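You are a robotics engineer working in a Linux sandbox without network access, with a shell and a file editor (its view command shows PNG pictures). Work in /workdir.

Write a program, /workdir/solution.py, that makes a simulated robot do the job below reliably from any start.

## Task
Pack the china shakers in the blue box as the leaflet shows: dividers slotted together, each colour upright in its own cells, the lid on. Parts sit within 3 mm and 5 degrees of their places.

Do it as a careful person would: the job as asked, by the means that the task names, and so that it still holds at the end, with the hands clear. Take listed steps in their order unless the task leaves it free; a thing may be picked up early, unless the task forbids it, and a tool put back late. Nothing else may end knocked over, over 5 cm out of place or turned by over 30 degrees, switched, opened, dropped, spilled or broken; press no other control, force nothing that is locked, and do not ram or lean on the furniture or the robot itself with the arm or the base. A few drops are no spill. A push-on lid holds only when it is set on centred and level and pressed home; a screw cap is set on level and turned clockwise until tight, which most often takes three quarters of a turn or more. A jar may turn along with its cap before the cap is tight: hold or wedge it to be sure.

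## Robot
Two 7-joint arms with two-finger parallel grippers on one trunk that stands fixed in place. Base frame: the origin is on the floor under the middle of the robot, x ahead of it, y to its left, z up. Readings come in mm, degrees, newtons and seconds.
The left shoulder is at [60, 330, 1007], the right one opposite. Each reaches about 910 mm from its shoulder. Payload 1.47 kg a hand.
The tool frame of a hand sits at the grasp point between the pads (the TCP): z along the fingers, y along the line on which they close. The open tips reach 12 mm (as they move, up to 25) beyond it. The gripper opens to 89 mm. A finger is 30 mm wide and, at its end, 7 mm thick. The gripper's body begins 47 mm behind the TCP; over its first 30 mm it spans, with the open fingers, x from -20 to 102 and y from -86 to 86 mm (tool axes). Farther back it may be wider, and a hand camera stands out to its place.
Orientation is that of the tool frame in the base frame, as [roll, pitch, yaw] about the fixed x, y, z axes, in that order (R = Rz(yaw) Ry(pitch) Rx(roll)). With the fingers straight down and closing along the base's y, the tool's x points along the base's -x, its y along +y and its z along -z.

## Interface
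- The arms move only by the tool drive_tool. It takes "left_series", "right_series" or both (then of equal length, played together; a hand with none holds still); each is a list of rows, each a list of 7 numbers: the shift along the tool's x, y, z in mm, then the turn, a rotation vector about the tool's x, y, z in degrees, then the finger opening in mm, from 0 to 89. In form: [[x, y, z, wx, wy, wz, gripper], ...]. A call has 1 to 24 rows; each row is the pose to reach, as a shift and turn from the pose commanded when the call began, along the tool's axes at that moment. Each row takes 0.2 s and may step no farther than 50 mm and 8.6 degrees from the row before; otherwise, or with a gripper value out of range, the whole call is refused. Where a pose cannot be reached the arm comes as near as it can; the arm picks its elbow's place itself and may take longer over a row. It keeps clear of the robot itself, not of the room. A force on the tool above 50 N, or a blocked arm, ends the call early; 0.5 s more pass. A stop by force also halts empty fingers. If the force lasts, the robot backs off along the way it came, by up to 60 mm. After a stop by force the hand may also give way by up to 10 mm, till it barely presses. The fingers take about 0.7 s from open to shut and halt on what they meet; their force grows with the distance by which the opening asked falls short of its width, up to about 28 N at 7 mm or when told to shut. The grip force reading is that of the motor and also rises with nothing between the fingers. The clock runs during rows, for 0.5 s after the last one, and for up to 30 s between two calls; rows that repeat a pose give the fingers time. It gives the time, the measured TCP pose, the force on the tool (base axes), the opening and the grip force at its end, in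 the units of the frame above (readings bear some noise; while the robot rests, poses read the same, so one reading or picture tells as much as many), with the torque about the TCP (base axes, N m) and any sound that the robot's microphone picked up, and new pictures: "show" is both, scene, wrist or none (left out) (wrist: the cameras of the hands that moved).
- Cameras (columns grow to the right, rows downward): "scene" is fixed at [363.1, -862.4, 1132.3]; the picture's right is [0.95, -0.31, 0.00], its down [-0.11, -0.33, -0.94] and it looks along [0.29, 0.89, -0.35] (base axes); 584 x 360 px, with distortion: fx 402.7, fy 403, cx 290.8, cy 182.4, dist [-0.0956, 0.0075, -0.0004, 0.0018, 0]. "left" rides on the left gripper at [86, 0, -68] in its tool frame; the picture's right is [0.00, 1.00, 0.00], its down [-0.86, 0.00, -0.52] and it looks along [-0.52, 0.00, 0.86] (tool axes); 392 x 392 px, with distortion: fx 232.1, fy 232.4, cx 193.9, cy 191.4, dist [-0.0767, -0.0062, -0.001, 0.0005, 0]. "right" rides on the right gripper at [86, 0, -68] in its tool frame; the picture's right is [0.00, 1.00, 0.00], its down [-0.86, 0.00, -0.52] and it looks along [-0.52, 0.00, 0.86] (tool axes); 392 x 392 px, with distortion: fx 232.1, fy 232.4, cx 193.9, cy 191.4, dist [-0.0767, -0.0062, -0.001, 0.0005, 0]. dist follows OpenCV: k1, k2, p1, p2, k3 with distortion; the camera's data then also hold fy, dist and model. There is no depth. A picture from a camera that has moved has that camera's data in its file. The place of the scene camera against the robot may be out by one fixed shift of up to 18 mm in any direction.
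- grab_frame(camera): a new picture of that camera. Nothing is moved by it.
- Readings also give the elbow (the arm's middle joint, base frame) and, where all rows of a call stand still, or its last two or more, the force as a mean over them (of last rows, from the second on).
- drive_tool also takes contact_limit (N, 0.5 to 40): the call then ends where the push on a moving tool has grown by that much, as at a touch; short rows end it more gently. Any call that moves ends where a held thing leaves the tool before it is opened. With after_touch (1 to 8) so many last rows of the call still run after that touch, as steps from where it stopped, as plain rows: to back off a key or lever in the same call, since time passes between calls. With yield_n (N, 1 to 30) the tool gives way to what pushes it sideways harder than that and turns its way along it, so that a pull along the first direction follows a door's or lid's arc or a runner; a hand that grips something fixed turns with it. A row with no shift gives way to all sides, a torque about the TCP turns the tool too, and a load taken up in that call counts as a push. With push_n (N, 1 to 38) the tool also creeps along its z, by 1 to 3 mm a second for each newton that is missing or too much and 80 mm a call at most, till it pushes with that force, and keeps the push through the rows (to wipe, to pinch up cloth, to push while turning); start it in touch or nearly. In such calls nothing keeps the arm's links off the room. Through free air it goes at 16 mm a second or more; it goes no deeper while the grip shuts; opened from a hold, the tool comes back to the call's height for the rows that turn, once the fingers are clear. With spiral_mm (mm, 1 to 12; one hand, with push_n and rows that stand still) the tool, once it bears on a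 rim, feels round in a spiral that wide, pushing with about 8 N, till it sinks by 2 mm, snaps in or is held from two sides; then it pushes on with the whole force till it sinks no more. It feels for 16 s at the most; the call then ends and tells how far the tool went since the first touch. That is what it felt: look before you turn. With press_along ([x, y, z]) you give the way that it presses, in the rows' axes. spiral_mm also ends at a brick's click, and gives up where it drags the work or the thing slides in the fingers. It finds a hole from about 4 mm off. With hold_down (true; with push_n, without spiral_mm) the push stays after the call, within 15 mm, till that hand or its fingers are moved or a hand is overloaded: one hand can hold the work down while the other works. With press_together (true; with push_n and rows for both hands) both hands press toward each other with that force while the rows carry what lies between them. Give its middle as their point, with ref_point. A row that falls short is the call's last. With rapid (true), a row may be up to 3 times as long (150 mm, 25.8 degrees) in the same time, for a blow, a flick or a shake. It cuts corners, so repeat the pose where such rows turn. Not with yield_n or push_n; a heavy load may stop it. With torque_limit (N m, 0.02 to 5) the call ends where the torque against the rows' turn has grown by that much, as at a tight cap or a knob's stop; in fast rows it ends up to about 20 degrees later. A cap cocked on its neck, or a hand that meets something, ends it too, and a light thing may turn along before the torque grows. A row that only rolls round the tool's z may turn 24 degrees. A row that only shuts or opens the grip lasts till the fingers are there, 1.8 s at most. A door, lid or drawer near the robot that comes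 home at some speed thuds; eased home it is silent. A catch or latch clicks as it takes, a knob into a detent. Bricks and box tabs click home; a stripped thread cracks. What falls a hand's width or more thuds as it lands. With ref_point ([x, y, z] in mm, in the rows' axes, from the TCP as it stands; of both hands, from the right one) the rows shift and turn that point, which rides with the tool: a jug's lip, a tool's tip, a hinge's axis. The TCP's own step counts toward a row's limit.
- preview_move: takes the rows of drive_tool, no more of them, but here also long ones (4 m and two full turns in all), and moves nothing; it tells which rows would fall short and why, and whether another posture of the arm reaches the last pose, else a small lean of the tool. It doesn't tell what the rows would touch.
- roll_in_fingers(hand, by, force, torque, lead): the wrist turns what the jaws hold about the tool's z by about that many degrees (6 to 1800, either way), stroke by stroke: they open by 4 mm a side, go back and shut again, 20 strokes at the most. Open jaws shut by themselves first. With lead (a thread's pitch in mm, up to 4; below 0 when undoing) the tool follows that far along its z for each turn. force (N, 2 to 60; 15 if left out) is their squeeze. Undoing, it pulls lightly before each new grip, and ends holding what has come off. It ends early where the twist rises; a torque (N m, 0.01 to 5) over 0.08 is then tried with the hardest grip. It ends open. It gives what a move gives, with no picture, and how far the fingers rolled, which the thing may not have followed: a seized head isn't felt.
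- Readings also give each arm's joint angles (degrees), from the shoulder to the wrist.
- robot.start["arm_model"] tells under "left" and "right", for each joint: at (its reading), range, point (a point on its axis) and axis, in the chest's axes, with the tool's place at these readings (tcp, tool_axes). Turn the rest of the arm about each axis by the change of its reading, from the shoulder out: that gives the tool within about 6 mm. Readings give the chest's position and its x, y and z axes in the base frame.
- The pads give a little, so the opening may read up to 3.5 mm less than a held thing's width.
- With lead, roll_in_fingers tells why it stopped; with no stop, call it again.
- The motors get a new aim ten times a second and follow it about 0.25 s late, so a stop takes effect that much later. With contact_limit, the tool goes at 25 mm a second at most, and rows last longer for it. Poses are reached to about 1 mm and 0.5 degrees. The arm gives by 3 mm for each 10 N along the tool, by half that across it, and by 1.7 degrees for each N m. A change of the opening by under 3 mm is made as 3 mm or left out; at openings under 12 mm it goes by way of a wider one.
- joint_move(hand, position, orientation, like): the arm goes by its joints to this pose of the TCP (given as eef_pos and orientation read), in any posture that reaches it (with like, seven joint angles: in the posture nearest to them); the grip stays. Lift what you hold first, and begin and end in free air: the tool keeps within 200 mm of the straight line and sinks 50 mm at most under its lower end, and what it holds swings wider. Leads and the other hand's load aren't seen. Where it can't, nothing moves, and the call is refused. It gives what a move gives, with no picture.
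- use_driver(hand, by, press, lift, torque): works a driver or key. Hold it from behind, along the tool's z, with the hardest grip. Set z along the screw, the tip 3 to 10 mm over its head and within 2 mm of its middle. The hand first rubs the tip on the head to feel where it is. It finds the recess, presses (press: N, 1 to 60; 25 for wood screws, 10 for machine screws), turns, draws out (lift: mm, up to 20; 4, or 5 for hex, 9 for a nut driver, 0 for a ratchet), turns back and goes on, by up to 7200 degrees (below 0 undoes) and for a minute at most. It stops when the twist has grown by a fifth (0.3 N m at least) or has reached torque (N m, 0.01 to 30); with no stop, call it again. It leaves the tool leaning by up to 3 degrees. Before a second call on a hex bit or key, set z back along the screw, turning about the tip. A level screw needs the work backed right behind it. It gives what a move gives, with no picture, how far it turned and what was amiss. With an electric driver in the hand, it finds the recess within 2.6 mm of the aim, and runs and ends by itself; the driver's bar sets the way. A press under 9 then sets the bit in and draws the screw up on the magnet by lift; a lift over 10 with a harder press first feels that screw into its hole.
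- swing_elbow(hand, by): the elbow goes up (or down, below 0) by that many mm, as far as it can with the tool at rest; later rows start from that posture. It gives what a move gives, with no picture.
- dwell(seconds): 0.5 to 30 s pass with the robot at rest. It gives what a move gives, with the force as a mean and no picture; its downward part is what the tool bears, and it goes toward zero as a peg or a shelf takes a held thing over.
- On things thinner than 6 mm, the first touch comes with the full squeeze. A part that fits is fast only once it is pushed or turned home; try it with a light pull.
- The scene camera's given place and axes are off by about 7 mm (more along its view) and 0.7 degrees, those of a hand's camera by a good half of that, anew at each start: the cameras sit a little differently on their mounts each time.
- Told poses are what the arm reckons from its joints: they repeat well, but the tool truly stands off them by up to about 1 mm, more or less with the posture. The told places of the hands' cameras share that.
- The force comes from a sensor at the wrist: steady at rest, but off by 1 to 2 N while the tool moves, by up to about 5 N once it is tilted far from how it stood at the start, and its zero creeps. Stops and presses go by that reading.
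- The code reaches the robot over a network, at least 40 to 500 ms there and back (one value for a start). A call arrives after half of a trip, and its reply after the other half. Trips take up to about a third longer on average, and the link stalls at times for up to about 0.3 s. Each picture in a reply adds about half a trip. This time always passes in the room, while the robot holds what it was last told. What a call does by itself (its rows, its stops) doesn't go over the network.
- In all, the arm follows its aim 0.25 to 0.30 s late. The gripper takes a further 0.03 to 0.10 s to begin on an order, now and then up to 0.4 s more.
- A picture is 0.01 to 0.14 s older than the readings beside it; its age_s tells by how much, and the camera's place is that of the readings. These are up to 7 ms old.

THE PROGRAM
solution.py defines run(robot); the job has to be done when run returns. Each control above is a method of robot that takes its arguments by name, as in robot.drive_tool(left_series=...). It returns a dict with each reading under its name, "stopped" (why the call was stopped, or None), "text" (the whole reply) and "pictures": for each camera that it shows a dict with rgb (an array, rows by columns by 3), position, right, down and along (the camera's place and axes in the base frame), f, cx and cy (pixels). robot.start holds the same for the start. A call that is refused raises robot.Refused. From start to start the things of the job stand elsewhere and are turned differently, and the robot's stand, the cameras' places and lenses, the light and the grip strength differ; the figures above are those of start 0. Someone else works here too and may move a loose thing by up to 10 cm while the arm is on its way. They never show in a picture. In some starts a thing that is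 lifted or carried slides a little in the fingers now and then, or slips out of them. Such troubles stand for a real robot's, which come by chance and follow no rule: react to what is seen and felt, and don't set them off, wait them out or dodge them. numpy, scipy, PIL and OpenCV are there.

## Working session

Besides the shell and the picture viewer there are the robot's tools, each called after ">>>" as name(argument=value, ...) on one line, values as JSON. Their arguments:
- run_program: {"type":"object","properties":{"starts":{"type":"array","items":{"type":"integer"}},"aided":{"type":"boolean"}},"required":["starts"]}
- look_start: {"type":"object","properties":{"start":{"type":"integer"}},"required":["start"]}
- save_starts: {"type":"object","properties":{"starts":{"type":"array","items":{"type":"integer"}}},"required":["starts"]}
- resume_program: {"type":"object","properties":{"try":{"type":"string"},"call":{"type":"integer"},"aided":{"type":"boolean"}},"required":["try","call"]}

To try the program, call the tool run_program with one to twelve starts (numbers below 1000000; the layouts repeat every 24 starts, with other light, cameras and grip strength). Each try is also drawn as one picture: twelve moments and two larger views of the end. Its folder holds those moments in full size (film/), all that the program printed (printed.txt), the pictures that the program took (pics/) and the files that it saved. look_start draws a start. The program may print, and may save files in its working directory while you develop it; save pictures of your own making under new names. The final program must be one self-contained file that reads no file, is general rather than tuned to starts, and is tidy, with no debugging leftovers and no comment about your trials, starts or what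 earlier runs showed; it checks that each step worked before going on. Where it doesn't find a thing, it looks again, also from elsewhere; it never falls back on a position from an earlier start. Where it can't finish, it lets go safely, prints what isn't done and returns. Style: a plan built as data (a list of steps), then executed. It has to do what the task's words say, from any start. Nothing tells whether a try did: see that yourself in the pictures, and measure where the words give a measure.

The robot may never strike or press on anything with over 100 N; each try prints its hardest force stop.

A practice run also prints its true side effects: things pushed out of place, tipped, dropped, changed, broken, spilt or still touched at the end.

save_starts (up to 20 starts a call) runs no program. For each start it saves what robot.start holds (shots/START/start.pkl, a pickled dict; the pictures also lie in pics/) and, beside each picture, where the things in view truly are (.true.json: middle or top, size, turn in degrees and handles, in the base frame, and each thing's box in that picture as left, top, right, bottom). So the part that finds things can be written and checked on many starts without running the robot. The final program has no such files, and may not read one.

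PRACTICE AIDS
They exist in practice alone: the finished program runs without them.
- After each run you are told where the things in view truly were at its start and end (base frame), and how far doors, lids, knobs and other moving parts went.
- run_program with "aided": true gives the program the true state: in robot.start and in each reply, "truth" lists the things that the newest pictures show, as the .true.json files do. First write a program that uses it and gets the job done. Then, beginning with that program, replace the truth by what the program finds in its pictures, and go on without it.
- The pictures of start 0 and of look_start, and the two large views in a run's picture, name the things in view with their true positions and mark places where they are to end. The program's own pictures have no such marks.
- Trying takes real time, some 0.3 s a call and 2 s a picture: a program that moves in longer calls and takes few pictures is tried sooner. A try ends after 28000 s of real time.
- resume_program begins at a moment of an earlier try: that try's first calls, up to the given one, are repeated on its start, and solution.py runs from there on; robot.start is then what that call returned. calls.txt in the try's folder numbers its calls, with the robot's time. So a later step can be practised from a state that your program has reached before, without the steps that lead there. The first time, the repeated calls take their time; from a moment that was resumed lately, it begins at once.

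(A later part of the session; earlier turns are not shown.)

```bash
cd /workdir; cat dev/p5_fit.py dev/p8_bench.py
```

```text
# --------------------------------------------------------------------------
# Fitting shapes to pictures
# --------------------------------------------------------------------------

# For each kind of edge: the tone on its inner side, whether that side is as a rule the lighter (1) or the darker (-1)
# one, and how much the edge counts where it is not.
EDGES = {'rim': ('pale', 1, 0.1), 'crest': ('wood', 1, 0.1), 'card': ('wood', -1, 0.1), 'top': ('wood', 0, 0),
         'finger': ('black', -1, 0.1), 'black': ('black', -1, 0.6),
         **{tone: (tone, 0, 0) for tone in ('navy', 'tab', 'red', 'yellow', 'blue', 'green', 'white')}}

# A shaker's glaze mirrors its surroundings for about so many mm inside its outline.
GLAZE = 4.0

# A black shaker only looks dark from so many pixels inside its outline on.
SHEEN = 1.2

# What its gold band has more and less of than the glaze: red, green and blue.
GOLD = np.array([1.0, 0.4, -1.4])

Trace = namedtuple('Trace', 'thing view points normals places scores')


class Thing:
    def __init__(self, name, pose, shape=None):
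        self.name, self.shape, self.pose = name, shape or SHAPES[name], pose
        self.packed = None

    @property
    def middle(self):
        return apply(self.pose, self.shape.middle)

    @property
    def tilt(self):
        return angle_between(self.pose[:3, 2], UP)

    def at(self, pose):
        return Thing(self.name, pose, self.shape)

    def skin(self, spacing=8):
        return apply(self.pose, self.shape.skin(spacing))

    def distance(self, points):
        return self.shape.distance(apply(inv(self.pose), points))

    def hides(self, points, eye):
        rays = unit(points - eye)
        hidden = norm(np.cross(rays, self.middle - eye), axis=1) < self.shape.radius
        if hidden.any():
            back = inv(self.pose)
            hidden[hidden] = self.shape.hides(apply(back, points[hidden]), apply(back, eye))
        return hidden

    def nudge(self, twist):
        self.pose = shift(*twist[:3]) @ about(self.middle, turn(*twist[3:])) @ self.pose


def visible(points, view, others):
    seen = view.shows(points)
    for other in others:
        if seen.any():
            seen[seen] = ~other.hides(points[seen], view.eye)
    return seen


def trace(thing, view, others, reach):
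    """The three likeliest edges across each point of the thing's outline, within `reach` pixels."""
    outline = thing.shape.outline(apply(inv(thing.pose), view.eye))
    seen = np.ones(len(outline.points), bool)
    if others is not None:
        seen = visible(apply(thing.pose, outline.points), view, [other for other in others if other is not thing])
    if seen.sum() < 6:
        return None
    points, tangents, inward, kinds = (part[seen] for part in outline)
    pixels, along, into = (view.project(apply(thing.pose, points + step)) for step in (0, tangents / 2, inward / 2))
    along = unit(along - pixels)
    normals = along[:, ::-1] * (1, -1)
    normals *= np.where((normals * (into - pixels)).sum(1, keepdims=True) < 0, -1, 1)
    offsets = np.arange(-reach - 3, reach + 3.1, 0.5)
    grid = (pixels[:, None, None] + normals[:, None, None] * offsets[:, None, None]
            + along[:, None, None] * np.array([[-1], [0], [1]]))
    strips = sample(view.rgb, grid).mean(2)
    slopes = ndimage.gaussian_filter1d(strips, 1.3, axis=1, order=1)
    contrast, lighter = norm(slopes, axis=2), slopes.sum(2)
    ridges = -ndimage.gaussian_filter1d(strips[kinds == 'band'] @ GOLD, 1.8, axis=1, order=2)
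    contrast[kinds == 'band'] = 3 * np.maximum(ridges, 0)
    scores = contrast / (contrast + 4)
    scale = view.hand.lens.focal[0] / norm(thing.middle - view.eye)
    for kind in set(kinds) & set(EDGES):
        tone, sign, unlike = EDGES[kind]
        rows = kinds == kind
        depths = -2.5, -1.5, 1, 2, max(GLAZE * scale * (kind in SHAKERS), 2)
        shares = [view.tone(tone, grid[rows, :, 1] + depth * normals[rows, None]) for depth in depths]
        inner, outer = np.max(shares[2:], 0), np.min(shares[:2], 0)
        scores[rows] *= 0.15 + 0.85 * inner
        scores[rows] *= np.where(sign * lighter[rows] > 0, 1, unlike) if sign else 1 - 0.6 * outer
    scores *= (contrast > np.roll(contrast, 1, 1)) & (contrast >= np.roll(contrast, -1, 1)) & (np.abs(offsets) <= reach)
    best = np.argsort(-scores, axis=1)[:, :3]
    before, peak, after = (np.take_along_axis(np.roll(contrast, k, 1), best, 1) for k in (1, 0, -1))
    sheen = SHEEN * (kinds == 'black')[:, None] * (np.take_along_axis(lighter, best, 1) < 0)
    between = np.clip((after - before) / np.maximum(2 * peak - before - after, 1e-6), -1, 1) / 4
    exact = offsets[best] + between - sheen
    return Trace(thing, view, points, normals, (normals * pixels).sum(1, keepdims=True) + exact,
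                 np.take_along_axis(scores, best, 1))


def misses(found, spread):
    """For each point of a trace, the way in pixels to its edge, and that edge's weight."""
    pixels = found.view.project(apply(found.thing.pose, found.points))
    ways = found.places - (found.normals * pixels).sum(1, keepdims=True)
    weights = found.scores / (1 + (ways / spread) ** 2) ** 2
    best = weights.argmax(1)[:, None]
    return np.take_along_axis(ways, best, 1)[:, 0], np.take_along_axis(weights, best, 1)[:, 0]


def levers(found):
    """How each point's place across its edge changes with the thing's pose and with the camera's."""
    pose, camera = found.thing.pose, found.view.pose
    points = apply(inv(camera) @ pose, found.points)
    moved = found.view.hand.lens.project(points + 0.1 * np.vstack([np.zeros(3), np.eye(3)])[:, None])
    slope = ((moved[1:] - moved[0]) * found.normals).sum(-1).T / 0.1
    own = slope @ camera[:3, :3].T
    return (np.hstack([own, np.radians(np.cross(apply(pose, found.points) - found.thing.middle, own))]),
            -np.hstack([slope, np.radians(np.cross(points, slope)), own * (found.thing.name != 'fingers')]))


@functools.lru_cache(None)
def finger_marks(gap):
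    """Edges of the wide open or shut fingers: they tell where the camera sits on its hand."""
    x, y, z = np.eye(3)
    lines = [((15, 2, 22.75), (15, 5.5, 22.75), -z), ((15, 6.07, 8), (15, 6.07, 21), -y),
             ((15, 7.5, 5.25), (15, 11.3, 5.25), -z), ((15, 11.77, -12), (15, 11.77, 4), -y)]
    if gap > 45:
        lines = [((-10, 0.16, 11), (10, 0.16, 11), y), ((15, 2.5, 10.65), (15, 6.5, 10.65), -z),
                 ((15, 7.56, -3), (15, 7.56, 10), -y), ((-15, 0.27, -25), (-15, 0.27, 5), y)]
    out = y * gap / 2 * (gap > 45)
    return Blocks([((0, 0, 50), (1, 1, 51))],
                  [((start + out) * mirror, (end + out) * mirror, inward * mirror, x, 0 * x, 'finger')
                   for start, end, inward in lines for mirror in ((1, 1, 1), (1, -1, 1))], 1.0)


class Fingers(Thing):
    """The fingers in a picture of their own hand's camera."""

    def __init__(self, view):
        self.name, self.shape, self.view = 'fingers', finger_marks(view.gap), view

    @property
    def pose(self):
        return self.view.tool


def doubt(shifts, turns, axes=np.eye(3), pivot=(0, 0, 0)):
    """The stiffness of a pose that may be out by about so many mm along, and degrees about, axes through the pivot."""
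    lever = np.eye(6)
    lever[:3, 3:] = np.radians(np.cross(np.eye(3), pivot)).T
    blocks = [axes @ np.diag(np.array(sizes, float) ** -2) @ axes.T for sizes in (shifts, turns)]
    return lever.T @ block_diag(*blocks) @ lever


ON_TABLE = doubt((20, 20, 0.5), (0.01, 0.01, 10))
LEVEL = doubt((10, 10, 5), (0.01, 0.01, 5))
LOOSE = doubt((20, 20, 10), (10, 10, 10))
LYING = doubt((10, 10, 0.2), (10, 10, 10))
AT_REST = doubt((5, 5, 0.7), (0.5, 0.5, 3))
MEASURED = doubt((1, 1, 0.7), (0.3, 0.3, 0.5))
CAMERA = block_diag(doubt((4, 4, 4), (0.5, 0.5, 0.5)), np.eye(3) / 1.5 ** 2)


def fit(freedom, views, others=(), reaches=(6, 3, 2), hands=()):
    """Move things, each as its doubt allows, and the cameras of `hands`, till outlines lie on edges."""
    movers = {**freedom, **{hand: CAMERA for hand in hands}}
    stiffness = block_diag(*movers.values())
    ends = np.cumsum([len(block) for block in movers.values()])
    slots = {mover: np.arange(end - len(movers[mover]), end) for mover, end in zip(movers, ends)}
    moved = np.zeros(len(stiffness))
    for hand in hands:
        moved[slots[hand]] = np.r_[hand.fix[:3, 3], turn_of(hand.fix), hand.offset]
    for reach in reaches:
        traces = [trace(thing, view, others, reach) for thing in freedom for view in views]
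        traces += [trace(Fingers(view), view, None, reach)
                   for view in views if view.hand in hands and not 1 < view.gap < 88]
        traces = [found for found in traces if found]
        for spread in (reach, 0.7 * reach, 0.5 * reach, 0.5 * reach):
            normal, pull = stiffness.copy(), -stiffness @ moved
            for found in traces:
                ways, weights = misses(found, spread)
                weights = weights * min(1.0, np.sqrt(40 / len(ways)))
                parts = [(slots[mover], lever) for mover, lever in zip((found.thing, found.view.hand), levers(found))
                         if mover in slots]
                index, lever = (np.hstack(part) for part in zip(*parts))
                normal[np.ix_(index, index)] += lever.T @ (lever * weights[:, None])
                pull[index] += lever.T @ (ways * weights)
            step = np.linalg.solve(normal, pull)
            moved += step
            for mover in movers:
                mover.nudge(step[slots[mover]])


def filling(thing, views, others=()):
    """The share of a shaker's side that shows its colour."""
    core = thing.middle + 0.7 * (thing.skin(10) - thing.middle)
    rest = [other for other in others if other is not thing]
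    tones = np.concatenate([view.tone_at(thing.name, core[visible(core, view, rest)]) for view in views])
    return tones.mean() if len(tones) else 0.0


def support(thing, views, others=()):
    """The share of the thing's outline that lies on fitting edges, and the number of points that tell so."""
    traces = [trace(thing, view, others, 2) for view in views]
    weights = np.concatenate([misses(found, 1.8)[1] for found in traces if found] or [[]])
    return (np.minimum(weights / 0.4, 1).mean() if len(weights) else 0.0), len(weights)


def even_support(thing, view):
    """Like `support`, but the few edges across a slim thing count as much as the many along it."""
    found = trace(thing, view, (), 2)
    if not found:
        return 0.0
    shares, weights = np.minimum(misses(found, 1.8)[1] / 0.4, 1), found.normals ** 2
    return ((shares @ weights + 1) / (weights.sum(0) + 2)).mean()


def find_mount(hand, views):
    """Find how a camera sits on its hand from where it sees the fingers, wide open and shut."""
    options = []
    for guess in itertools.product(range(-9, 10, 3), range(-9, 10, 3), (-10, 0, 10)):
        hand.fix = shift(*guess)
        fit({}, views, (), (5, 3, 2), [hand])
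        options.append((sum(support(Fingers(view), [view], None)[0] for view in views), hand.fix))
    hand.fix = max(options, key=lambda option: option[0])[1]
    LOG('mount', hand.side, sum(norm(o[1][:3, 3] - hand.fix[:3, 3]) < 1 for o in options), hand.fix[:3, 3])


def locate(thing, freedom, views, others, reaches=(4, 3, 2)):
    """Fit a thing from where it is thought to be and from all round there, and take the best fit."""
    others = [other for other in others if other is not thing]
    offsets = [(0, 0)] + [polar(angle, 4) @ inv(np.eye(2) + freedom[:2, :2]) for angle in range(0, 360, 60)]
    guesses = [thing.at(shift(*offset) @ thing.pose) for offset in offsets]
    for guess in guesses:
        fit({guess: freedom}, views, others, reaches)
    merits = [support(guess, views, others)[0] - 0.008 * norm(guess.middle - thing.middle) for guess in guesses]
    thing.pose = guesses[np.argmax(merits)].pose


# --------------------------------------------------------------------------
# The bench: what is where, and how the hands get about
# --------------------------------------------------------------------------

COUNTS = {'box': 1, 'leaflet': 1, 'board': 2, 'lid': 1, 'short divider': 3, 'long divider': 2,
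          **dict.fromkeys(SHAKERS, 2)}
CRUISE = TABLE + 90


class Bench:
    def __init__(self, robot):
        spots = bare_spots(robot.start['pictures']['scene'])
        self.hands = [Hand(robot, side, Balance(spots)) for side in ('left', 'right')]
        self.views = [View(hand, robot.start['pictures'][hand.side]) for hand in self.hands]
        self.table = Table(self.hands, spots)
        for view in self.views:
            self.table.add(view)
        self.things, self.clips, self.mishaps = [], [], []
        self.active = None
        self.workers = []

    def all(self, *names):
        return [thing for thing in self.things if thing.name in names]

    def loose(self, *names):
        return [thing for thing in self.all(*names) if not thing.packed]

    @property
    def box(self):
        return self.all('box')[0]

    @property
    def standing(self):
        """Everything that is not in a hand."""
        return [thing for thing in self.things if all(thing is not hand.load for hand in self.hands)]

    def in_box(self, thing):
        return (np.abs(apply(inv(self.box.pose), thing.middle)[:2]) < (98, 74)).all()

    def board_depth(self, points):
        """How far inside a board's edge the points lie, as seen from above."""
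        depths = [(PLANK.high[0] - np.abs(apply(inv(board.pose), points)))[..., :2].min(-1)
                  for board in self.all('board')]
        return np.max(depths + [np.full(points.shape[:-1], -np.inf)], axis=0)

    def unsteady(self, shaker):
        return shaker.tilt > 7 or abs(self.board_depth(shaker.middle)) < 8

    def contents(self):
        return [thing for thing in self.standing if thing.name in (*DIVIDERS, *SHAKERS, 'lid') and self.in_box(thing)]

    def place_box(self, pose):
        """Note a new place of the box, and so of all that is in it."""
        motion = pose @ inv(self.box.pose)
        for thing in self.contents() + [self.box]:
            thing.pose = motion @ thing.pose

    def clearance(self, points, skip=(), most=25.0):
        """The least distance of the points from the table and the things on it."""
        least = min(most, points[:, 2].min() - TABLE, self.table.room.depth(points).min() + 20)
        for thing in self.standing + self.clips:
            near = points[points[:, 2] < thing.middle[2] + thing.shape.radius + least]
            near = near[norm(near - thing.middle, axis=1) < thing.shape.radius + least]
            if len(near) and thing not in skip:
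                least = min(least, thing.distance(near).min())
        return least

    # Getting about

    def bulk(self, hand, pose):
        points = hand.skin(pose, max(hand.gap, hand.order))
        return np.vstack([points, hand.load.at(pose @ hand.grip).skin(12)]) if hand.load else points

    def aloft(self, hand, pose):
        """The pose, raised till the hand and its load are above all the parts."""
        for _ in range(2):
            pose = hand.eased(raised(pose, max(0, CRUISE - self.bulk(hand, pose)[:, 2].min())))
        return pose

    def exposure(self, point):
        """How near the table's edge a point is: china that fell there might roll off."""
        return np.maximum(200 - self.table.top.depth(point), 0)

    def inland(self, hand):
        """The pose farthest from the table's edge to which the load can be carried without lifting it higher."""
        start = hand.pose
        best, least_slack = (self.exposure(start[:3, 3]) - 15, start), min(hand.slack(start), 10)
        for heading in range(0, 360, 15):
            for length in range(10, 200, 10):
                pose = shift(*polar(heading, length)) @ start
                if (hand.strain(pose) == np.inf or hand.slack(pose) < least_slack
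                        or self.clearance(self.bulk(hand, pose), most=8) < 5):
                    break
                best = min(best, (self.exposure(pose[:3, 3]) + length / 8, pose), key=lambda option: option[0])
        return best[1]

    def go(self, hand, goal):
        """Go up, across, and gently down to a pose."""
        start, end = self.aloft(hand, hand.pose), self.aloft(hand, goal)
        needed = min(self.clearance(self.bulk(hand, pose), most=12) for pose in (start, end)) - 1
        for back, rise in itertools.product((0, 60, 120), (0, 30, 80)):
            vias = [hand.eased(shift(*-polar(hand.heading(pose), back), rise) @ pose) for pose in (start, end)]
            goals = [start, *vias, end]
            across = [pose for a, b in zip(goals, goals[1:]) for pose in hand.way(a, b)]
            if all(self.clearance(self.bulk(hand, pose)) > needed for pose in across):
                goals = [pose for pose, before in zip(goals, [hand.pose] + goals) if max(apart(pose, before)) > 0.5]
                hand.move(*goals or [end], step=24 if hand.load else 48)
                hand.raise_elbow()
                if max(apart(goal, end)) > 0.5:
                    hand.move(goal, step=5, contact_limit=6)
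                return
        raise Trouble(f'the {hand.side} hand has no free way')

    def travel(self, hand, goal):
        """Bring a hand to a pose.  An arm that has wound up its shoulder tells its place poorly: it starts afresh."""
        self.use(hand)
        self.go(hand, goal)
        DBG.setdefault('j3', []).append(hand.reply[hand.side + '_joint angles'][2])  # dbg
        if hand.wound_up: LOG('WOUND', hand.side, bool(hand.load), hand.reply[hand.side + '_joint angles'], goal[:3, 3])
        if hand.wound_up and not hand.load:
            self.go(hand, hand.rest)
            hand.repose(hand.rest)
            self.go(hand, goal)
            LOG('unwound', hand.reply[hand.side + '_joint angles'])

    def use(self, hand):
        """Only one arm works at a time."""
        if self.active not in (None, hand):
            self.go(self.active, self.active.rest)
        self.active = hand

    # Looking

    def look_at(self, hand, point, spins, distance):
        """Pictures of a point from several sides, as far as there is room for them."""
        views = []
        for spin in sorted(spins, key=lambda spin: -spin * hand.spin(hand.pose)):
            pose = self.aloft(hand, hand.aimed(point, spin, distance))
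            if hand.strain(pose) < np.inf and self.clearance(self.bulk(hand, pose)) > 15:
                self.travel(hand, pose)
                views.append(hand.look())
        return views

    def nearest_hand(self, point):
        return min(self.workers, key=lambda hand: norm(point - hand.shoulder))

    def survey(self, least_gain):
        """Look over the table till a further picture would tell little."""
        for _ in range(24):
            wanted, options = self.table.wanted(), []
            for hand in self.hands:
                field = hand.open_field()
                options += [(gain(hand, pose, field, *wanted), hand, pose) for pose in lookouts(hand, self.table)]
            options = [option for option in options if option[0] > least_gain]
            if not options:
                break
            _, hand, pose = max(options, key=lambda option: option[0] * (1 if option[1] is self.active else 0.6))
            hand.order = 0.0
            self.travel(hand, pose)
            self.views.append(hand.look())
            self.table.add(self.views[-1])

    def plan_view(self, step):
        cells = GRID[self.table.top.depth(GRID) > -55]
        cells = cells[norm(cells[:, None] - self.table.shoulders, axis=2).min(1) < 1000]
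        return Plan(self.views, cells.min(0)[:2], cells.max(0)[:2], step)

    def views_of(self, thing, count=8):
        views = [view for view in self.views if view.shows(thing.skin(15)).mean() > 0.3]
        return sorted(views, key=lambda view: norm(view.eye - thing.middle))[:count]

    def overlaps(self, thing):
        core = thing.middle + 0.8 * (thing.skin(10) - thing.middle)
        return any((other.distance(core) < 1).mean() > 0.3 for other in self.standing)

    def rests(self, shaker):
        """Whether it is borne by something, and not sunk into anything."""
        return abs(self.clearance(shaker.skin(5))) < 5 and self.table.top.depth(shaker.middle) > -20

    def settle(self, shaker, views):
        """Pictures tell distances poorly: bring a fallen shaker along the line of sight onto the table."""
        points = shaker.skin(5)
        height = (points[:, 2] - BOARD * (self.board_depth(points) > 3)).min() - TABLE
        if views and shaker.tilt > 7 and abs(height) < 12 and not self.in_box(shaker):
            sight = np.mean([unit(view.eye - shaker.middle) for view in views], axis=0)
            shaker.pose = shift(*-height * sight / sight[2]) @ shaker.pose
            fit({shaker: LYING}, views, self.standing, (3, 2))

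    def missing(self, name):
        return COUNTS[name] - len(self.all(name))

    def confirm(self, guesses, freedom, reaches, least):
        """Fit each guess, and keep the best of those whose outline is really there."""
        found = []
        for thing in guesses:
            views = self.views_of(thing)
            if views and not self.overlaps(thing):
                fit({thing: freedom}, views, self.standing, reaches)
                if thing.name in SHAKERS:
                    self.settle(thing, views)
                share, count = support(thing, views, self.standing)
                share *= count / (count + 20)
                if thing.name in SHAKERS:
                    share *= min(1.0, filling(thing, views, self.standing) / 0.7) * self.rests(thing)
                found.append(((share - least) * thing.shape.radius, thing))
        for merit, thing in sorted(found, key=lambda pair: -pair[0]):
            if merit > 0 and self.missing(thing.name) and not self.overlaps(thing):
                self.things.append(thing)

    def calibrate(self):
        """Look at the box from three sides with each hand, and find from that how the cameras sit."""
        close = []
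        for hand in sorted(self.hands, key=lambda hand: hand is not self.active):
            hand.order = 0.0
            close += self.look_at(hand, self.box.middle, (-100, 0, 100), 270)
        self.views += close
        views = [view for view in self.views
                 if view.gap > 88 or norm(view.eye - self.box.middle) < 450 or view in close]
        for hand in self.hands:
            own = [view for view in self.views if view.hand is hand]
            find_mount(hand, own[:1] + own[1:][-3:])
        self.box.pose = raised(self.box.pose, TABLE - self.box.pose[2, 3])
        flat = doubt((20, 20, 0.01), (0.1, 0.1, 10))
        fit({self.box: flat}, views, (), (12, 8, 5, 3))
        fit({self.box: flat}, views, (), (4, 3, 2, 2), self.hands)
        LOG('calib', np.array([10 * support(self.box, [view])[0] for view in close]), *[np.r_[h.offset, h.fix[:3, 3], turn_of(h.fix)] for h in self.hands])
        if any(share < 0.45 and count > 40 for share, count in (support(self.box, [view]) for view in close)):
            raise Trouble('the pictures of the box do not agree')
        self.workers = [hand for hand in self.hands if sum(view.hand is hand for view in close) > 1]
        if not self.workers:
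            raise Trouble('the box is out of reach')

    def find_closed_box(self, box):
        """With the lid on it, the box shows little more than its foot."""
        self.confirm([Thing('lid', raised(box.pose, height)) for height in (LEDGE, RIM)], LOOSE, (10, 6, 3, 2), 0.55)
        if self.all('lid'):
            self.things.append(box.at(box.pose))

    def find_large_things(self):
        plan = self.plan_view(4.0)
        self.confirm(box_guesses(plan), ON_TABLE, (10, 6, 3, 2), 0.25)
        self.confirm(leaflet_guesses(plan), LOOSE, (10, 6, 3, 2), 0.45)
        self.confirm(board_guesses(plan), ON_TABLE, (8, 4, 2), 0.3)
        self.confirm(lid_guesses(plan), LOOSE, (10, 6, 3, 2), 0.45)
        for board in self.all('board'):
            self.table.bears(board)

    def find_parts(self, steps):
        seats = [Thing(step.part, self.box.pose @ step.place) for step in steps]
        self.confirm([seat for seat in seats if seat.name in DIVIDERS], LOOSE, (4, 3, 2), 0.55)
        plan = self.plan_view(2.0)
        guesses = [guess for name in DIVIDERS if self.missing(name) for guess in divider_guesses(plan, name)]
        self.confirm(guesses, LEVEL, (3, 2), 0.5)
        plan = self.plan_view(4.0)
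        points = np.stack([plan.points(height) for height in LAYERS], 2)
        free = np.dstack([self.table.top.depth(plan.xy) > -55] * len(LAYERS))
        for thing in self.standing:
            near = norm(points - thing.middle, axis=-1) < thing.shape.radius + 5
            free[near] &= thing.distance(points[near]) > (0 if thing.name == 'board' else 4)
        guesses = [guess for name, volume in zip(SHAKERS, plan.volumes(SHAKERS)) if self.missing(name)
                   for guess in shaker_guesses(plan, name, volume * free)]
        self.confirm(guesses + [seat for seat in seats if seat.name in SHAKERS], LOOSE, (6, 4, 3, 2), 0.5)
        for thing in self.standing:
            if thing.name in SHAKERS and not thing.packed:
                self.refine(thing, self.views_of(thing))

    def refine(self, thing, views):
        """Fit a loose part anew; a divider or shaker that nearly stands upright does so exactly."""
        fit({thing: LOOSE}, views, self.standing, (3, 2))
        if thing.name in DIVIDERS and thing.tilt < 3:
            thing.pose = about(thing.middle, inv(tipping(thing.pose[:3, 2]))) @ thing.pose
            fit({thing: LEVEL}, views, self.standing, (3, 2))
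        if thing.name in SHAKERS:
            self.settle(thing, views)
            axis = UP if thing.tilt < 7 else thing.pose[:3, 2]
            axes = turn(z=bearing(axis)) @ turn(y=angle_between(UP, axis))
            thing.pose = shift(*thing.middle) @ axes @ shift(*-thing.shape.middle)
            if thing.tilt < 7:
                fit({thing: LEVEL}, views, self.standing, (2,))

    def face_box(self, before):
        """The box looks the same from both sides: its front is where it was, or else towards the robot."""
        back = self.box.pose[:3, 3] if before is None else before[:3, 1]
        self.box.pose = self.box.pose @ turn(z=180 * (self.box.pose[:2, 1] @ back[:2] < 0))

    def take_stock(self, begun):
        """Find everything anew, also in the places of the steps begun; look from more places for what is missing."""
        if self.things:
            self.views = []
            self.table.renew()
        old_box = self.box if self.all('box') else None
        kept = [thing for thing in self.things if thing.packed]
        for least_gain in (22, 9, 3):
            self.survey(least_gain)
            self.things = []
            if any(step.part == 'lid' for step in begun):
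                self.find_closed_box(old_box)
            self.find_large_things()
            if not self.all('box'):
                continue
            if not self.workers:
                self.calibrate()
                self.things = []
                self.find_large_things()
            self.face_box(old_box and old_box.pose)
            for thing in kept:
                thing.pose = self.box.pose @ inv(old_box.pose) @ thing.pose
            self.things += kept
            old_box = self.box
            self.find_parts(begun)
            LOG('stock', least_gain, len(self.views), {name: self.missing(name) for name in COUNTS if self.missing(name)}, self.hands[0].reply['t'])
            if not any(map(self.missing, COUNTS)):
                break
        if not self.all('box'):
            self.things = kept + [old_box] * bool(old_box)
            raise Trouble('the box is not to be seen')
        self.clips = self.clips or [Thing('clips', thing.pose, Blocks([slab(thing.shape.high[0, 0], 5, 0, 14)]))
                                    for thing in self.all(*DIVIDERS)]

    def find_box(self, hand):
        """Find the box near where it was."""
        before = self.box.pose
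        for spins in ((hand.spin(hand.pose),), (-70, 70)):
            views = self.look_at(hand, self.box.middle, spins, 330)
            guesses = box_guesses(Plan(views, before[:2, 3] - 260, before[:2, 3] + 260, 4.0)) if views else []
            for box in guesses:
                loads = [hand.load] * bool(hand.load)
                fit({box: ON_TABLE}, views, loads, (10, 6, 3, 2))
                share, count = support(box, views[-1:], loads)
                LOG('find_box', xyyaw(box.pose), share, count)
                if share > 0.5 and count > 60:
                    self.place_box(box.pose @ turn(z=180 * (box.pose[:3, 1] @ before[:3, 1] < 0)))
                    return
        raise Trouble('the box is no longer where it was')

    def measure_box(self, views):
        """Correct the box's place by close pictures; tells whether it is still there."""
        box = self.box.at(self.box.pose)
        others = [box] + [thing for thing in self.things if thing is not self.box]
        fit({box: doubt((5, 5, 1), (0.15, 0.15, 3))}, views, others, (8, 5, 3, 2))
        share, count = support(box, views, others)
        LOG('measure_box', xyyaw(box.pose) - xyyaw(self.box.pose), round(share, 2), count, TRUTH(box), view=views[-1])
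        if share < 0.5 or count < 30 or box.pose[2, 3] > TABLE + 6:
            return False
        self.place_box(box.pose)
        return True
```

```bash
cd /workdir; cat dev/p9_moves.py; cat /tmp/c3.py; cat chk.py; cat rep.sh
```

```text
# --------------------------------------------------------------------------
# Choosing grasps and places
# --------------------------------------------------------------------------

# A way to hold a part: the tool's pose in the part's frame, the part's width there, and the opening to come with.
Grasp = namedtuple('Grasp', 'pose width opening cost')

# How a kind of part is handled: its grasps; the turns that leave it as it is; by how many degrees the fingers may
# be off when they shut, and the point along them about which it then tips; how freely a picture may shift it
# between them; how far over its place it is lined up, and how far of that it goes into the box; the force that
# presses it home; and how near it has to come.
Handling = namedtuple('Handling', 'grasps turns give pivot play hover depth press tolerance')

# A part to be taken by a hand, the way to come at it, and where it is to go.
Move = namedtuple('Move', 'cost hand part grasp approach goal')
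Approach = namedtuple('Approach', 'turn give')
NO_MOVE = Move(np.inf, *[None] * 5)


def pinch(point, lean, depth, width, room, cost=0.0):
    """The fingers reach `depth` beyond the point, leaning about the line on which they shut."""
    pose = shift(*point) @ turn(y=lean) @ FINGERS_DOWN @ shift(z=depth - tip_depth(width))
    return Grasp(pose, width, width + 2 * room, cost)


def head_grasps(shape):
    deep = [(lean, 13 - abs(lean) / 6, 0) for lean in range(-24, 25, 6)]
    shallow = [(lean, 8 - abs(lean) / 15, 1.5) for lean in range(-60, 61, 6)]
    width = 2 * shape.width_at(shape.band)
    return [pinch((0, 0, 56), lean, depth, width, 7, cost) for lean, depth, cost in deep + shallow]


def body_grasps(shape):
    """Across the belly: the fingers reach 11 mm beyond the axis, and stay 9 mm clear of the foot."""
    grasps = []
    for lean, side in itertools.product(range(30, 126, 5), (-1, 1)):
        cos, sin = polar(lean)
        tips = side * (15 * abs(cos) - 11), 0, 9 + 15 * sin + 25 * max(-cos / sin, 0)
        grasps.append(pinch(tips, side * lean, 0, shape.width_at(19) + shape.r.max(), 8))
    return grasps


def end_grasps(shape):
    grasp = pinch((0, 0, 0), 0, 6, shape.height, 7, 3)
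    return [grasp._replace(pose=shift(*shape.middle) @ turn(z=90) @ turn(x=side) @ grasp.pose) for side in (-90, 90)]


def divider_grasps(along):
    return [pinch((x, 0, 26), lean, 12 - abs(lean) / 3, 3, 5.5, abs(x - along[0]) / 6)
            for x in along for lean in range(-24, 25, 8)]


def tab_grasps():
    grasps = [pinch((0, 0, LID_TOP + 10), lean, 7 - abs(lean) / 4, 12, 8) for lean in range(-24, 25, 8)]
    return [grasp._replace(pose=turn(z=90) @ grasp.pose) for grasp in grasps]


def wall_grasps():
    """Grasps of the box's collar, each at the middle of a cell."""
    walls = [(x, 75.5, 0) for x in (-24.5, 24.5, -73.5, 73.5)] + [(y, 99.5, 90) for y in (0, -49, 49)]
    grasps = [(pinch((along, out, RIM - 6), lean, 8 - abs(lean) / 4, 3, 5.5, abs(along) / 30), yaw)
              for along, out, yaw in walls for lean in (-12, 0, 12)]
    return [grasp._replace(pose=turn(z=yaw) @ grasp.pose @ turn(z=side)) for grasp, yaw in grasps for side in HALVES]


ROUND, HALVES = range(0, 360, 15), (0, 180)
HANDLING = {'long divider': Handling(divider_grasps((6, -6)), HALVES, 8, 37, 0.8, 49, RIM - FLOOR, 12, 3.5),
            'short divider': Handling(divider_grasps((0,)), HALVES, 8, 37, 0.8, 49, RIM - FLOOR, 15, 3.5),
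            'lid': Handling(tab_grasps(), HALVES, 12, PINCH, 1, 64, RIM - LEDGE, 24, 10),
            'box': Handling(wall_grasps(), HALVES, 0, PINCH, 0, 0, 0, 0, 0),
            **{name: Handling(head_grasps(shape), ROUND, 0, PINCH, 0.05, 49, RIM - FLOOR, 0, 2)
               for name, shape in SHAKERS.items()}}


def easiest(bench, hand, poses, costs, gap, skip, lift=0.0, bound=np.inf):
    """The cost and index of the tool pose that is easiest to reach, also `lift` higher, and has most room."""
    poses = np.array(poses)
    costs = costs + np.maximum(hand.strain(poses), hand.strain(raised(poses, lift)))
    for mishap in bench.mishaps:
        costs = costs + 6 * (np.abs(poses - mishap)[:, :3] < (0.3, 0.3, 0.3, 15)).all((1, 2))
    best = bound, None
    for k in np.argsort(costs)[:60]:
        if costs[k] >= best[0]:
            break
        room = min(bench.clearance(hand.skin(raised(poses[k], height), gap), skip, 8) for height in (0, 12))
        cost = costs[k] + (8 - room) ** 2 / 12 if room > 1 else np.inf
        if cost < best[0]:
            best = cost, k
    return best if best[1] is not None else (np.inf, None)


def pick_pose(hand, part, grasp, approach):
    """The tool's pose for a grasp, turned about the part's z and leant away from the shoulder."""
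    return hand.leant(part.pose @ turn(z=approach.turn) @ grasp.pose, approach.give, HANDLING[part.name].pivot)


def best_pick(bench, hand, part, grasp, bound=np.inf):
    """The cost of taking the part so, and the approach with which to do it."""
    handling = HANDLING[part.name]
    options = [Approach(angle, give) for angle in handling.turns for give in range(0, handling.give + 1, 2)]
    poses = [pick_pose(hand, part, grasp, approach) for approach in options]
    skip = [part] + [clips for clips in bench.clips if part.name in DIVIDERS]
    cost, k = easiest(bench, hand, poses, np.array(options)[:, 1] + grasp.cost, grasp.opening, skip, 0, bound)
    return cost, None if k is None else options[k]


def release_gap(width):
    return max(width + 8, 14)


def best_seat(bench, hand, part, grasp, place, bound=np.inf):
    """The cost of putting the part in its place with this grasp, and its pose there in the box's frame."""
    handling = HANDLING[part.name]
    seats = [place @ turn(z=angle) for angle in handling.turns]
    poses = [bench.box.pose @ seat @ grasp.pose for seat in seats]
    cost, k = easiest(bench, hand, poses, 0.0, release_gap(grasp.width), [part], handling.depth + 3, bound)
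    return cost, None if k is None else seats[k]


def packing_move(bench, parts, place):
    """The easiest way to bring one of the parts straight to its place."""
    best = NO_MOVE
    for part, hand in itertools.product(parts, bench.workers):
        extra = part.tilt / 10 + (hand is not bench.active) + norm(part.middle - hand.shoulder) / 50
        extra += bench.exposure(part.middle) / 5 * (part.name in SHAKERS)
        for grasp in sorted(HANDLING[part.name].grasps, key=lambda grasp: grasp.pose[2, 2]):
            put, seat = best_seat(bench, hand, part, grasp, place, best.cost - extra)
            if seat is not None:
                take, approach = best_pick(bench, hand, part, grasp, best.cost - extra - put)
                if approach is not None:
                    best = Move(extra + put + take, hand, part, grasp, approach, seat)
    return best


def free_spots(bench, part, keep_out, room):
    """Level places with so much room around them, and their costs, which grow near things and the table's edge."""
    spots = GRID[::2, ::2].reshape(-1, 3)
    spots = spots[bench.table.top.depth(spots) > 40 + room / 2]
    inside = bench.board_depth(spots)
    spots[inside > 0, 2] = TABLE + BOARD
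    others = [thing for thing in bench.standing + bench.clips + keep_out if thing is not part and thing.name != 'board']
    free = np.min([thing.distance(spots + 12 * UP) for thing in others], axis=0)
    chosen = (np.abs(inside) > 0.7 * room) & (free > room) & (norm((spots - bench.box.middle)[:, :2], axis=1) > 90)
    costs = np.maximum(70 - free, 0) / 15 + bench.exposure(spots) / 15
    return spots[chosen], costs[chosen]


def best_set_down(bench, hand, part, grasp, poses, costs, bound=np.inf):
    """The cost of setting the part down in the easiest of these poses, and that pose."""
    cost, k = easiest(bench, hand, poses @ grasp.pose, costs, release_gap(grasp.width), [part], 15, bound)
    return cost, None if k is None else poses[k]


def spot_poses(part, spots, costs, tilts):
    """Poses of a shaker resting at the spots, with these tilts and any yaw."""
    ways = [turn(z=yaw) @ turn(y=tilt) @ shift(*-part.shape.middle) for tilt in tilts for yaw in ROUND]
    ways = np.array([raised(way, -apply(way, part.shape.skin(5))[:, 2].min()) for way in ways])
    poses = np.array([shift(*spot) @ ways for spot in spots]).reshape(-1, 4, 4)
    return poses, np.add.outer(costs, np.repeat(np.abs(np.subtract(tilts, tilts[0])) / 3, len(ROUND))).ravel()


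def standing_move(bench, part, spots, costs, bound=np.inf):
    """The easiest way to stand a shaker upright at one of the spots."""
    best = NO_MOVE._replace(cost=bound)
    poses, costs = spot_poses(part, spots, costs, (0, -9, 9))
    grasps = HANDLING[part.name].grasps + body_grasps(part.shape) * bool(part.tilt > 25)
    for hand, grasp in itertools.product(bench.workers if len(poses) else (), grasps):
        least = (costs + hand.strain(poses @ grasp.pose)).min()
        take, approach = best_pick(bench, hand, part, grasp, best.cost - least) if least < best.cost else (np.inf, None)
        if approach is not None:
            put, goal = best_set_down(bench, hand, part, grasp, poses, costs, best.cost - take)
            if goal is not None:
                best = Move(take + put, hand, part, grasp, approach, goal)
    return best


def laying_move(bench, part, keep_out):
    """The easiest way to lay a shaker down elsewhere, so that it can be stood up from there."""
    picks = [(hand, grasp, *best_pick(bench, hand, part, grasp))
             for hand in bench.workers for grasp in body_grasps(part.shape) + end_grasps(part.shape)]
    picks = sorted((pick for pick in picks if pick[2] < np.inf), key=lambda pick: pick[2])
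    spots, costs = free_spots(bench, part, keep_out, 45)
    costs = costs + np.abs(norm(spots[:, None] - bench.table.shoulders, axis=2) - 620).min(1) / 30
    best = NO_MOVE
    bench.things.remove(part)
    for k, heading in itertools.product(np.argsort(costs)[:24:2], range(0, 360, 30)):
        lying = part.at(shift(*spots[k]) @ turn(z=heading) @ turn(y=max(part.tilt, 94)) @ shift(*-part.shape.middle))
        lying.pose = raised(lying.pose, spots[k, 2] - lying.skin(5)[:, 2].min())
        goals = np.array([lying.pose @ turn(z=angle) for angle in HALVES])
        first = NO_MOVE._replace(cost=best.cost - 10)
        for hand, grasp, take, approach in picks:
            put, goal = best_set_down(bench, hand, part, grasp, goals, costs[k], first.cost - take)
            if goal is not None:
                first = Move(take + put, hand, part, grasp, approach, goal)
        if first.hand:
            then = standing_move(bench, lying, spots[k:k + 1], np.zeros(1), best.cost - first.cost)
            best = first._replace(cost=first.cost + then.cost) if then.hand else best
    bench.things.append(part)
    return best


def relay_move(bench, part, keep_out=()):
    """A way to get a shaker upright, at a free spot from where it can be packed."""
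    packers = [hand for hand in bench.workers if norm((bench.box.middle - hand.shoulder)[:2]) < 715]
    spots, costs = free_spots(bench, part, list(keep_out), 35)
    reach = np.min([norm((spots - hand.shoulder)[:, :2], axis=1) for hand in packers or bench.workers], axis=0)
    costs = costs + np.maximum(reach - 690, 0) / 15 + norm(spots - part.middle, axis=1) / 150
    move = standing_move(bench, part, spots, costs)
    return move if move.hand or part.tilt < 25 else laying_move(bench, part, list(keep_out))


def takers(bench, part):
    """Each hand and grasp with which the part can be reached, and the strain of that."""
    handling = HANDLING[part.name]
    options = list(itertools.product(handling.turns, (0, handling.give)))
    return [(hand, grasp.pose, min(hand.strain(hand.leant(part.pose @ turn(z=angle) @ grasp.pose, give))
                                   for angle, give in options))
            for hand in bench.workers for grasp in handling.grasps]


def awkwardness(bench, poses, steps):
    """How hard it is for the arms to do the steps with the box in each of these poses."""
    total = np.zeros(len(poses))
    for _, name, place in steps:
        handling, parts = HANDLING[name], bench.loose(name)
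        if name in SHAKERS:
            hand = bench.nearest_hand(np.mean([part.middle for part in bench.loose(*SHAKERS) or [bench.box]], axis=0))
            total += (np.maximum(norm((poses @ place)[:, :2, 3] - hand.shoulder[:2], axis=1) - 740, 0) / 45) ** 3
            continue
        worst = np.zeros(len(poses))
        for part in parts:
            ways = [strain + hand.strain(raised(poses @ place @ turn(z=angle) @ grasp, handling.depth + 3))
                    for hand, grasp, strain in takers(bench, part) if strain < np.inf for angle in handling.turns]
            worst = np.maximum(worst, np.min(ways or [np.zeros(len(poses))], axis=0))
        total += worst
    return total


def box_way(bench, steps, stuck):
    """The poses by which to slide the box to a better place, or clear of stuck shakers, and the shakers in the way."""
    box = bench.box
    changes = np.array(list(itertools.product(range(-160, 161, 16), range(-160, 161, 16), range(-48, 49, 12))))

    def moved(change):
        return shift(*change[:2]) @ box.pose @ turn(z=change[2])

    def gaps(pose):
        to_edge = bench.table.top.depth(apply(pose, feet)).min() + 10
        return np.array([box.at(pose).distance(points).min() for points in skins] + [to_edge])

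    poses = np.array([moved(change) for change in changes])
    costs = awkwardness(bench, poses, steps)
    for shaker in stuck:
        costs += 2 * np.maximum(45 - BOX.distance((inv(poses) @ np.r_[shaker.middle, 1])[:, :3]), 0)
    costs += 4 * changes.any(1) + norm(changes[:, :2], axis=1) / 16 + np.abs(changes[:, 2]) / 12
    others = [thing for thing in bench.standing if thing is not box and thing not in bench.contents()]
    skins = [points[points[:, 2] < points[:, 2].min() + RIM] for points in (thing.skin(10) for thing in others)]
    feet = corners(BOX.low.min(0), BOX.high.max(0))
    movable = [thing for thing in others if thing.name in SHAKERS and thing not in stuck]
    needed = np.array([10 if thing in movable else -3 for thing in others] + [0])
    needed = np.maximum(needed, np.minimum(gaps(box.pose) - 1, 8))
    best = np.inf, [], []
    for k in np.argsort(costs)[:1500]:
        if costs[k] >= best[0]:
            break
        if not changes[k].any():
            return [], []
        blocked = np.zeros(len(needed), bool)
        for part in (1, 0.5, 0.75, 0.25, 0):
            blocked |= gaps(moved(part * changes[k])) < needed
            in_way = [thing for thing, hit in zip(others, blocked) if hit]
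            cost = costs[k] + sum(2 + 3 * (thing.tilt < 25) if thing in movable else np.inf for thing in in_way)
            if blocked[-1] or cost >= best[0]:
                break
        else:
            count = int(np.abs(changes[k]).max() / 3)
            best = cost, [moved(changes[k] * part) for part in np.linspace(0, 1, count + 1)], in_way
    return best[1:]


def sliding_move(bench, way):
    """The easiest way to take the box by its collar and lead it along the way."""
    best, along = NO_MOVE, [bench.box] + bench.contents()
    for hand, grasp in itertools.product(bench.workers, HANDLING['box'].grasps):
        take, approach = best_pick(bench, hand, bench.box, grasp, best.cost)
        if approach is not None:
            poses = np.array(way) @ turn(z=approach.turn) @ grasp.pose
            cost = take + hand.strain(poses).max() + (hand is not bench.active)
            if cost < best.cost and all(bench.clearance(hand.skin(pose, 3), along) > 2 for pose in poses[::5]):
                best = Move(cost, hand, bench.box, grasp, approach, way[-1])
    return best
import sys; sys.path.insert(0,'/tmp')
from c1 import *
info=[]
lib.LOG=lambda *a,**k: info.append(a[2])
R=[]
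for run in sys.argv[1:]:
    try: b,views,close=setup(run)
    except Exception as e: print(run,'skip',repr(e)); continue
    t0=time.time(); info.clear()
    for h in b.hands:
        vs=[v for v in b.views if v.hand is h]; find_mount(h,vs[:1]+vs[1:][-3:])
    fit({b.box:BOXD},views,(),(12,8,5,3))
    fit({b.box:BOXD},views,(),(4,3,2,2),b.hands)
    print(run[4:],*info,'%.0fs'%(time.time()-t0),report('',b,views,close),'%.2f'%min(support(b.box,[v])[0] for v in close),flush=True)
import sys,numpy as np
np.set_printoptions(precision=1,suppress=True,linewidth=200)
want=[(0,24.5),(0,-24.5)],[(-49,0),(0,0),(49,0)],*[[(x,y),(x+49,y)] for y in (49,0,-49) for x in (-73.5,24.5)][:5]
for line in sys.stdin:
    s,*v=line.split(); v=np.array(v,float); c,yaw,P=v[:2],v[2],v[3:].reshape(-1,2); best=None
    for a in [yaw+h+d for h in (0,180) for d in (-.4,-.2,0,.2,.4)]:
        R=np.array([[np.cos(np.radians(a)),-np.sin(np.radians(a))],[np.sin(np.radians(a)),np.cos(np.radians(a))]])
        L=(P-c)@R; e=[]; k=0
        for w in want:
            e+=[min(np.hypot(*(L[k+i]-np.array(w)).T)) for i in range(len(w))]; k+=len(w)
        e=np.array(e)
        if best is None or (e**2).sum()<(best**2).sum(): best=e
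    print(s,'worst %.1f'%best.max(),best)
#!/bin/sh
# usage: rep.sh RUNNUMBER  -> short report per start
for d in runs/$1_start*; do echo "== $d"; grep -h "WOUND\|^j3\|TROUBLE\|SLIP\|SOUND\|^relay\|^slid\|Traceback\|^stock.*{'" $d/dbg.txt | sed 's/array//g; s/the commanded pose is now the measured one//' | cut -c1-150 | uniq -c | sed 's/^ *1 //'; python3 - $d <<'P'
import re,sys,numpy as np
L=[l for l in open(sys.argv[1]+'/dbg.txt') if l.startswith('PLACED')]
m=[float(re.search(r'\] (\d+\.\d) ',l).group(1)) for l in L]
t=[np.hypot(*map(float,re.search(r'TRUE\[(.*?)\]',l).group(1).split()[:2])) for l in L if 'TRUE' in l]
n=sum(l.startswith('insert') for l in open(sys.argv[1]+'/dbg.txt'))
print(f'placed {len(L)} inserts {n} worst misfit {max(m or [0])} worst true {max(t or [0]):.1f}')
P
done
```

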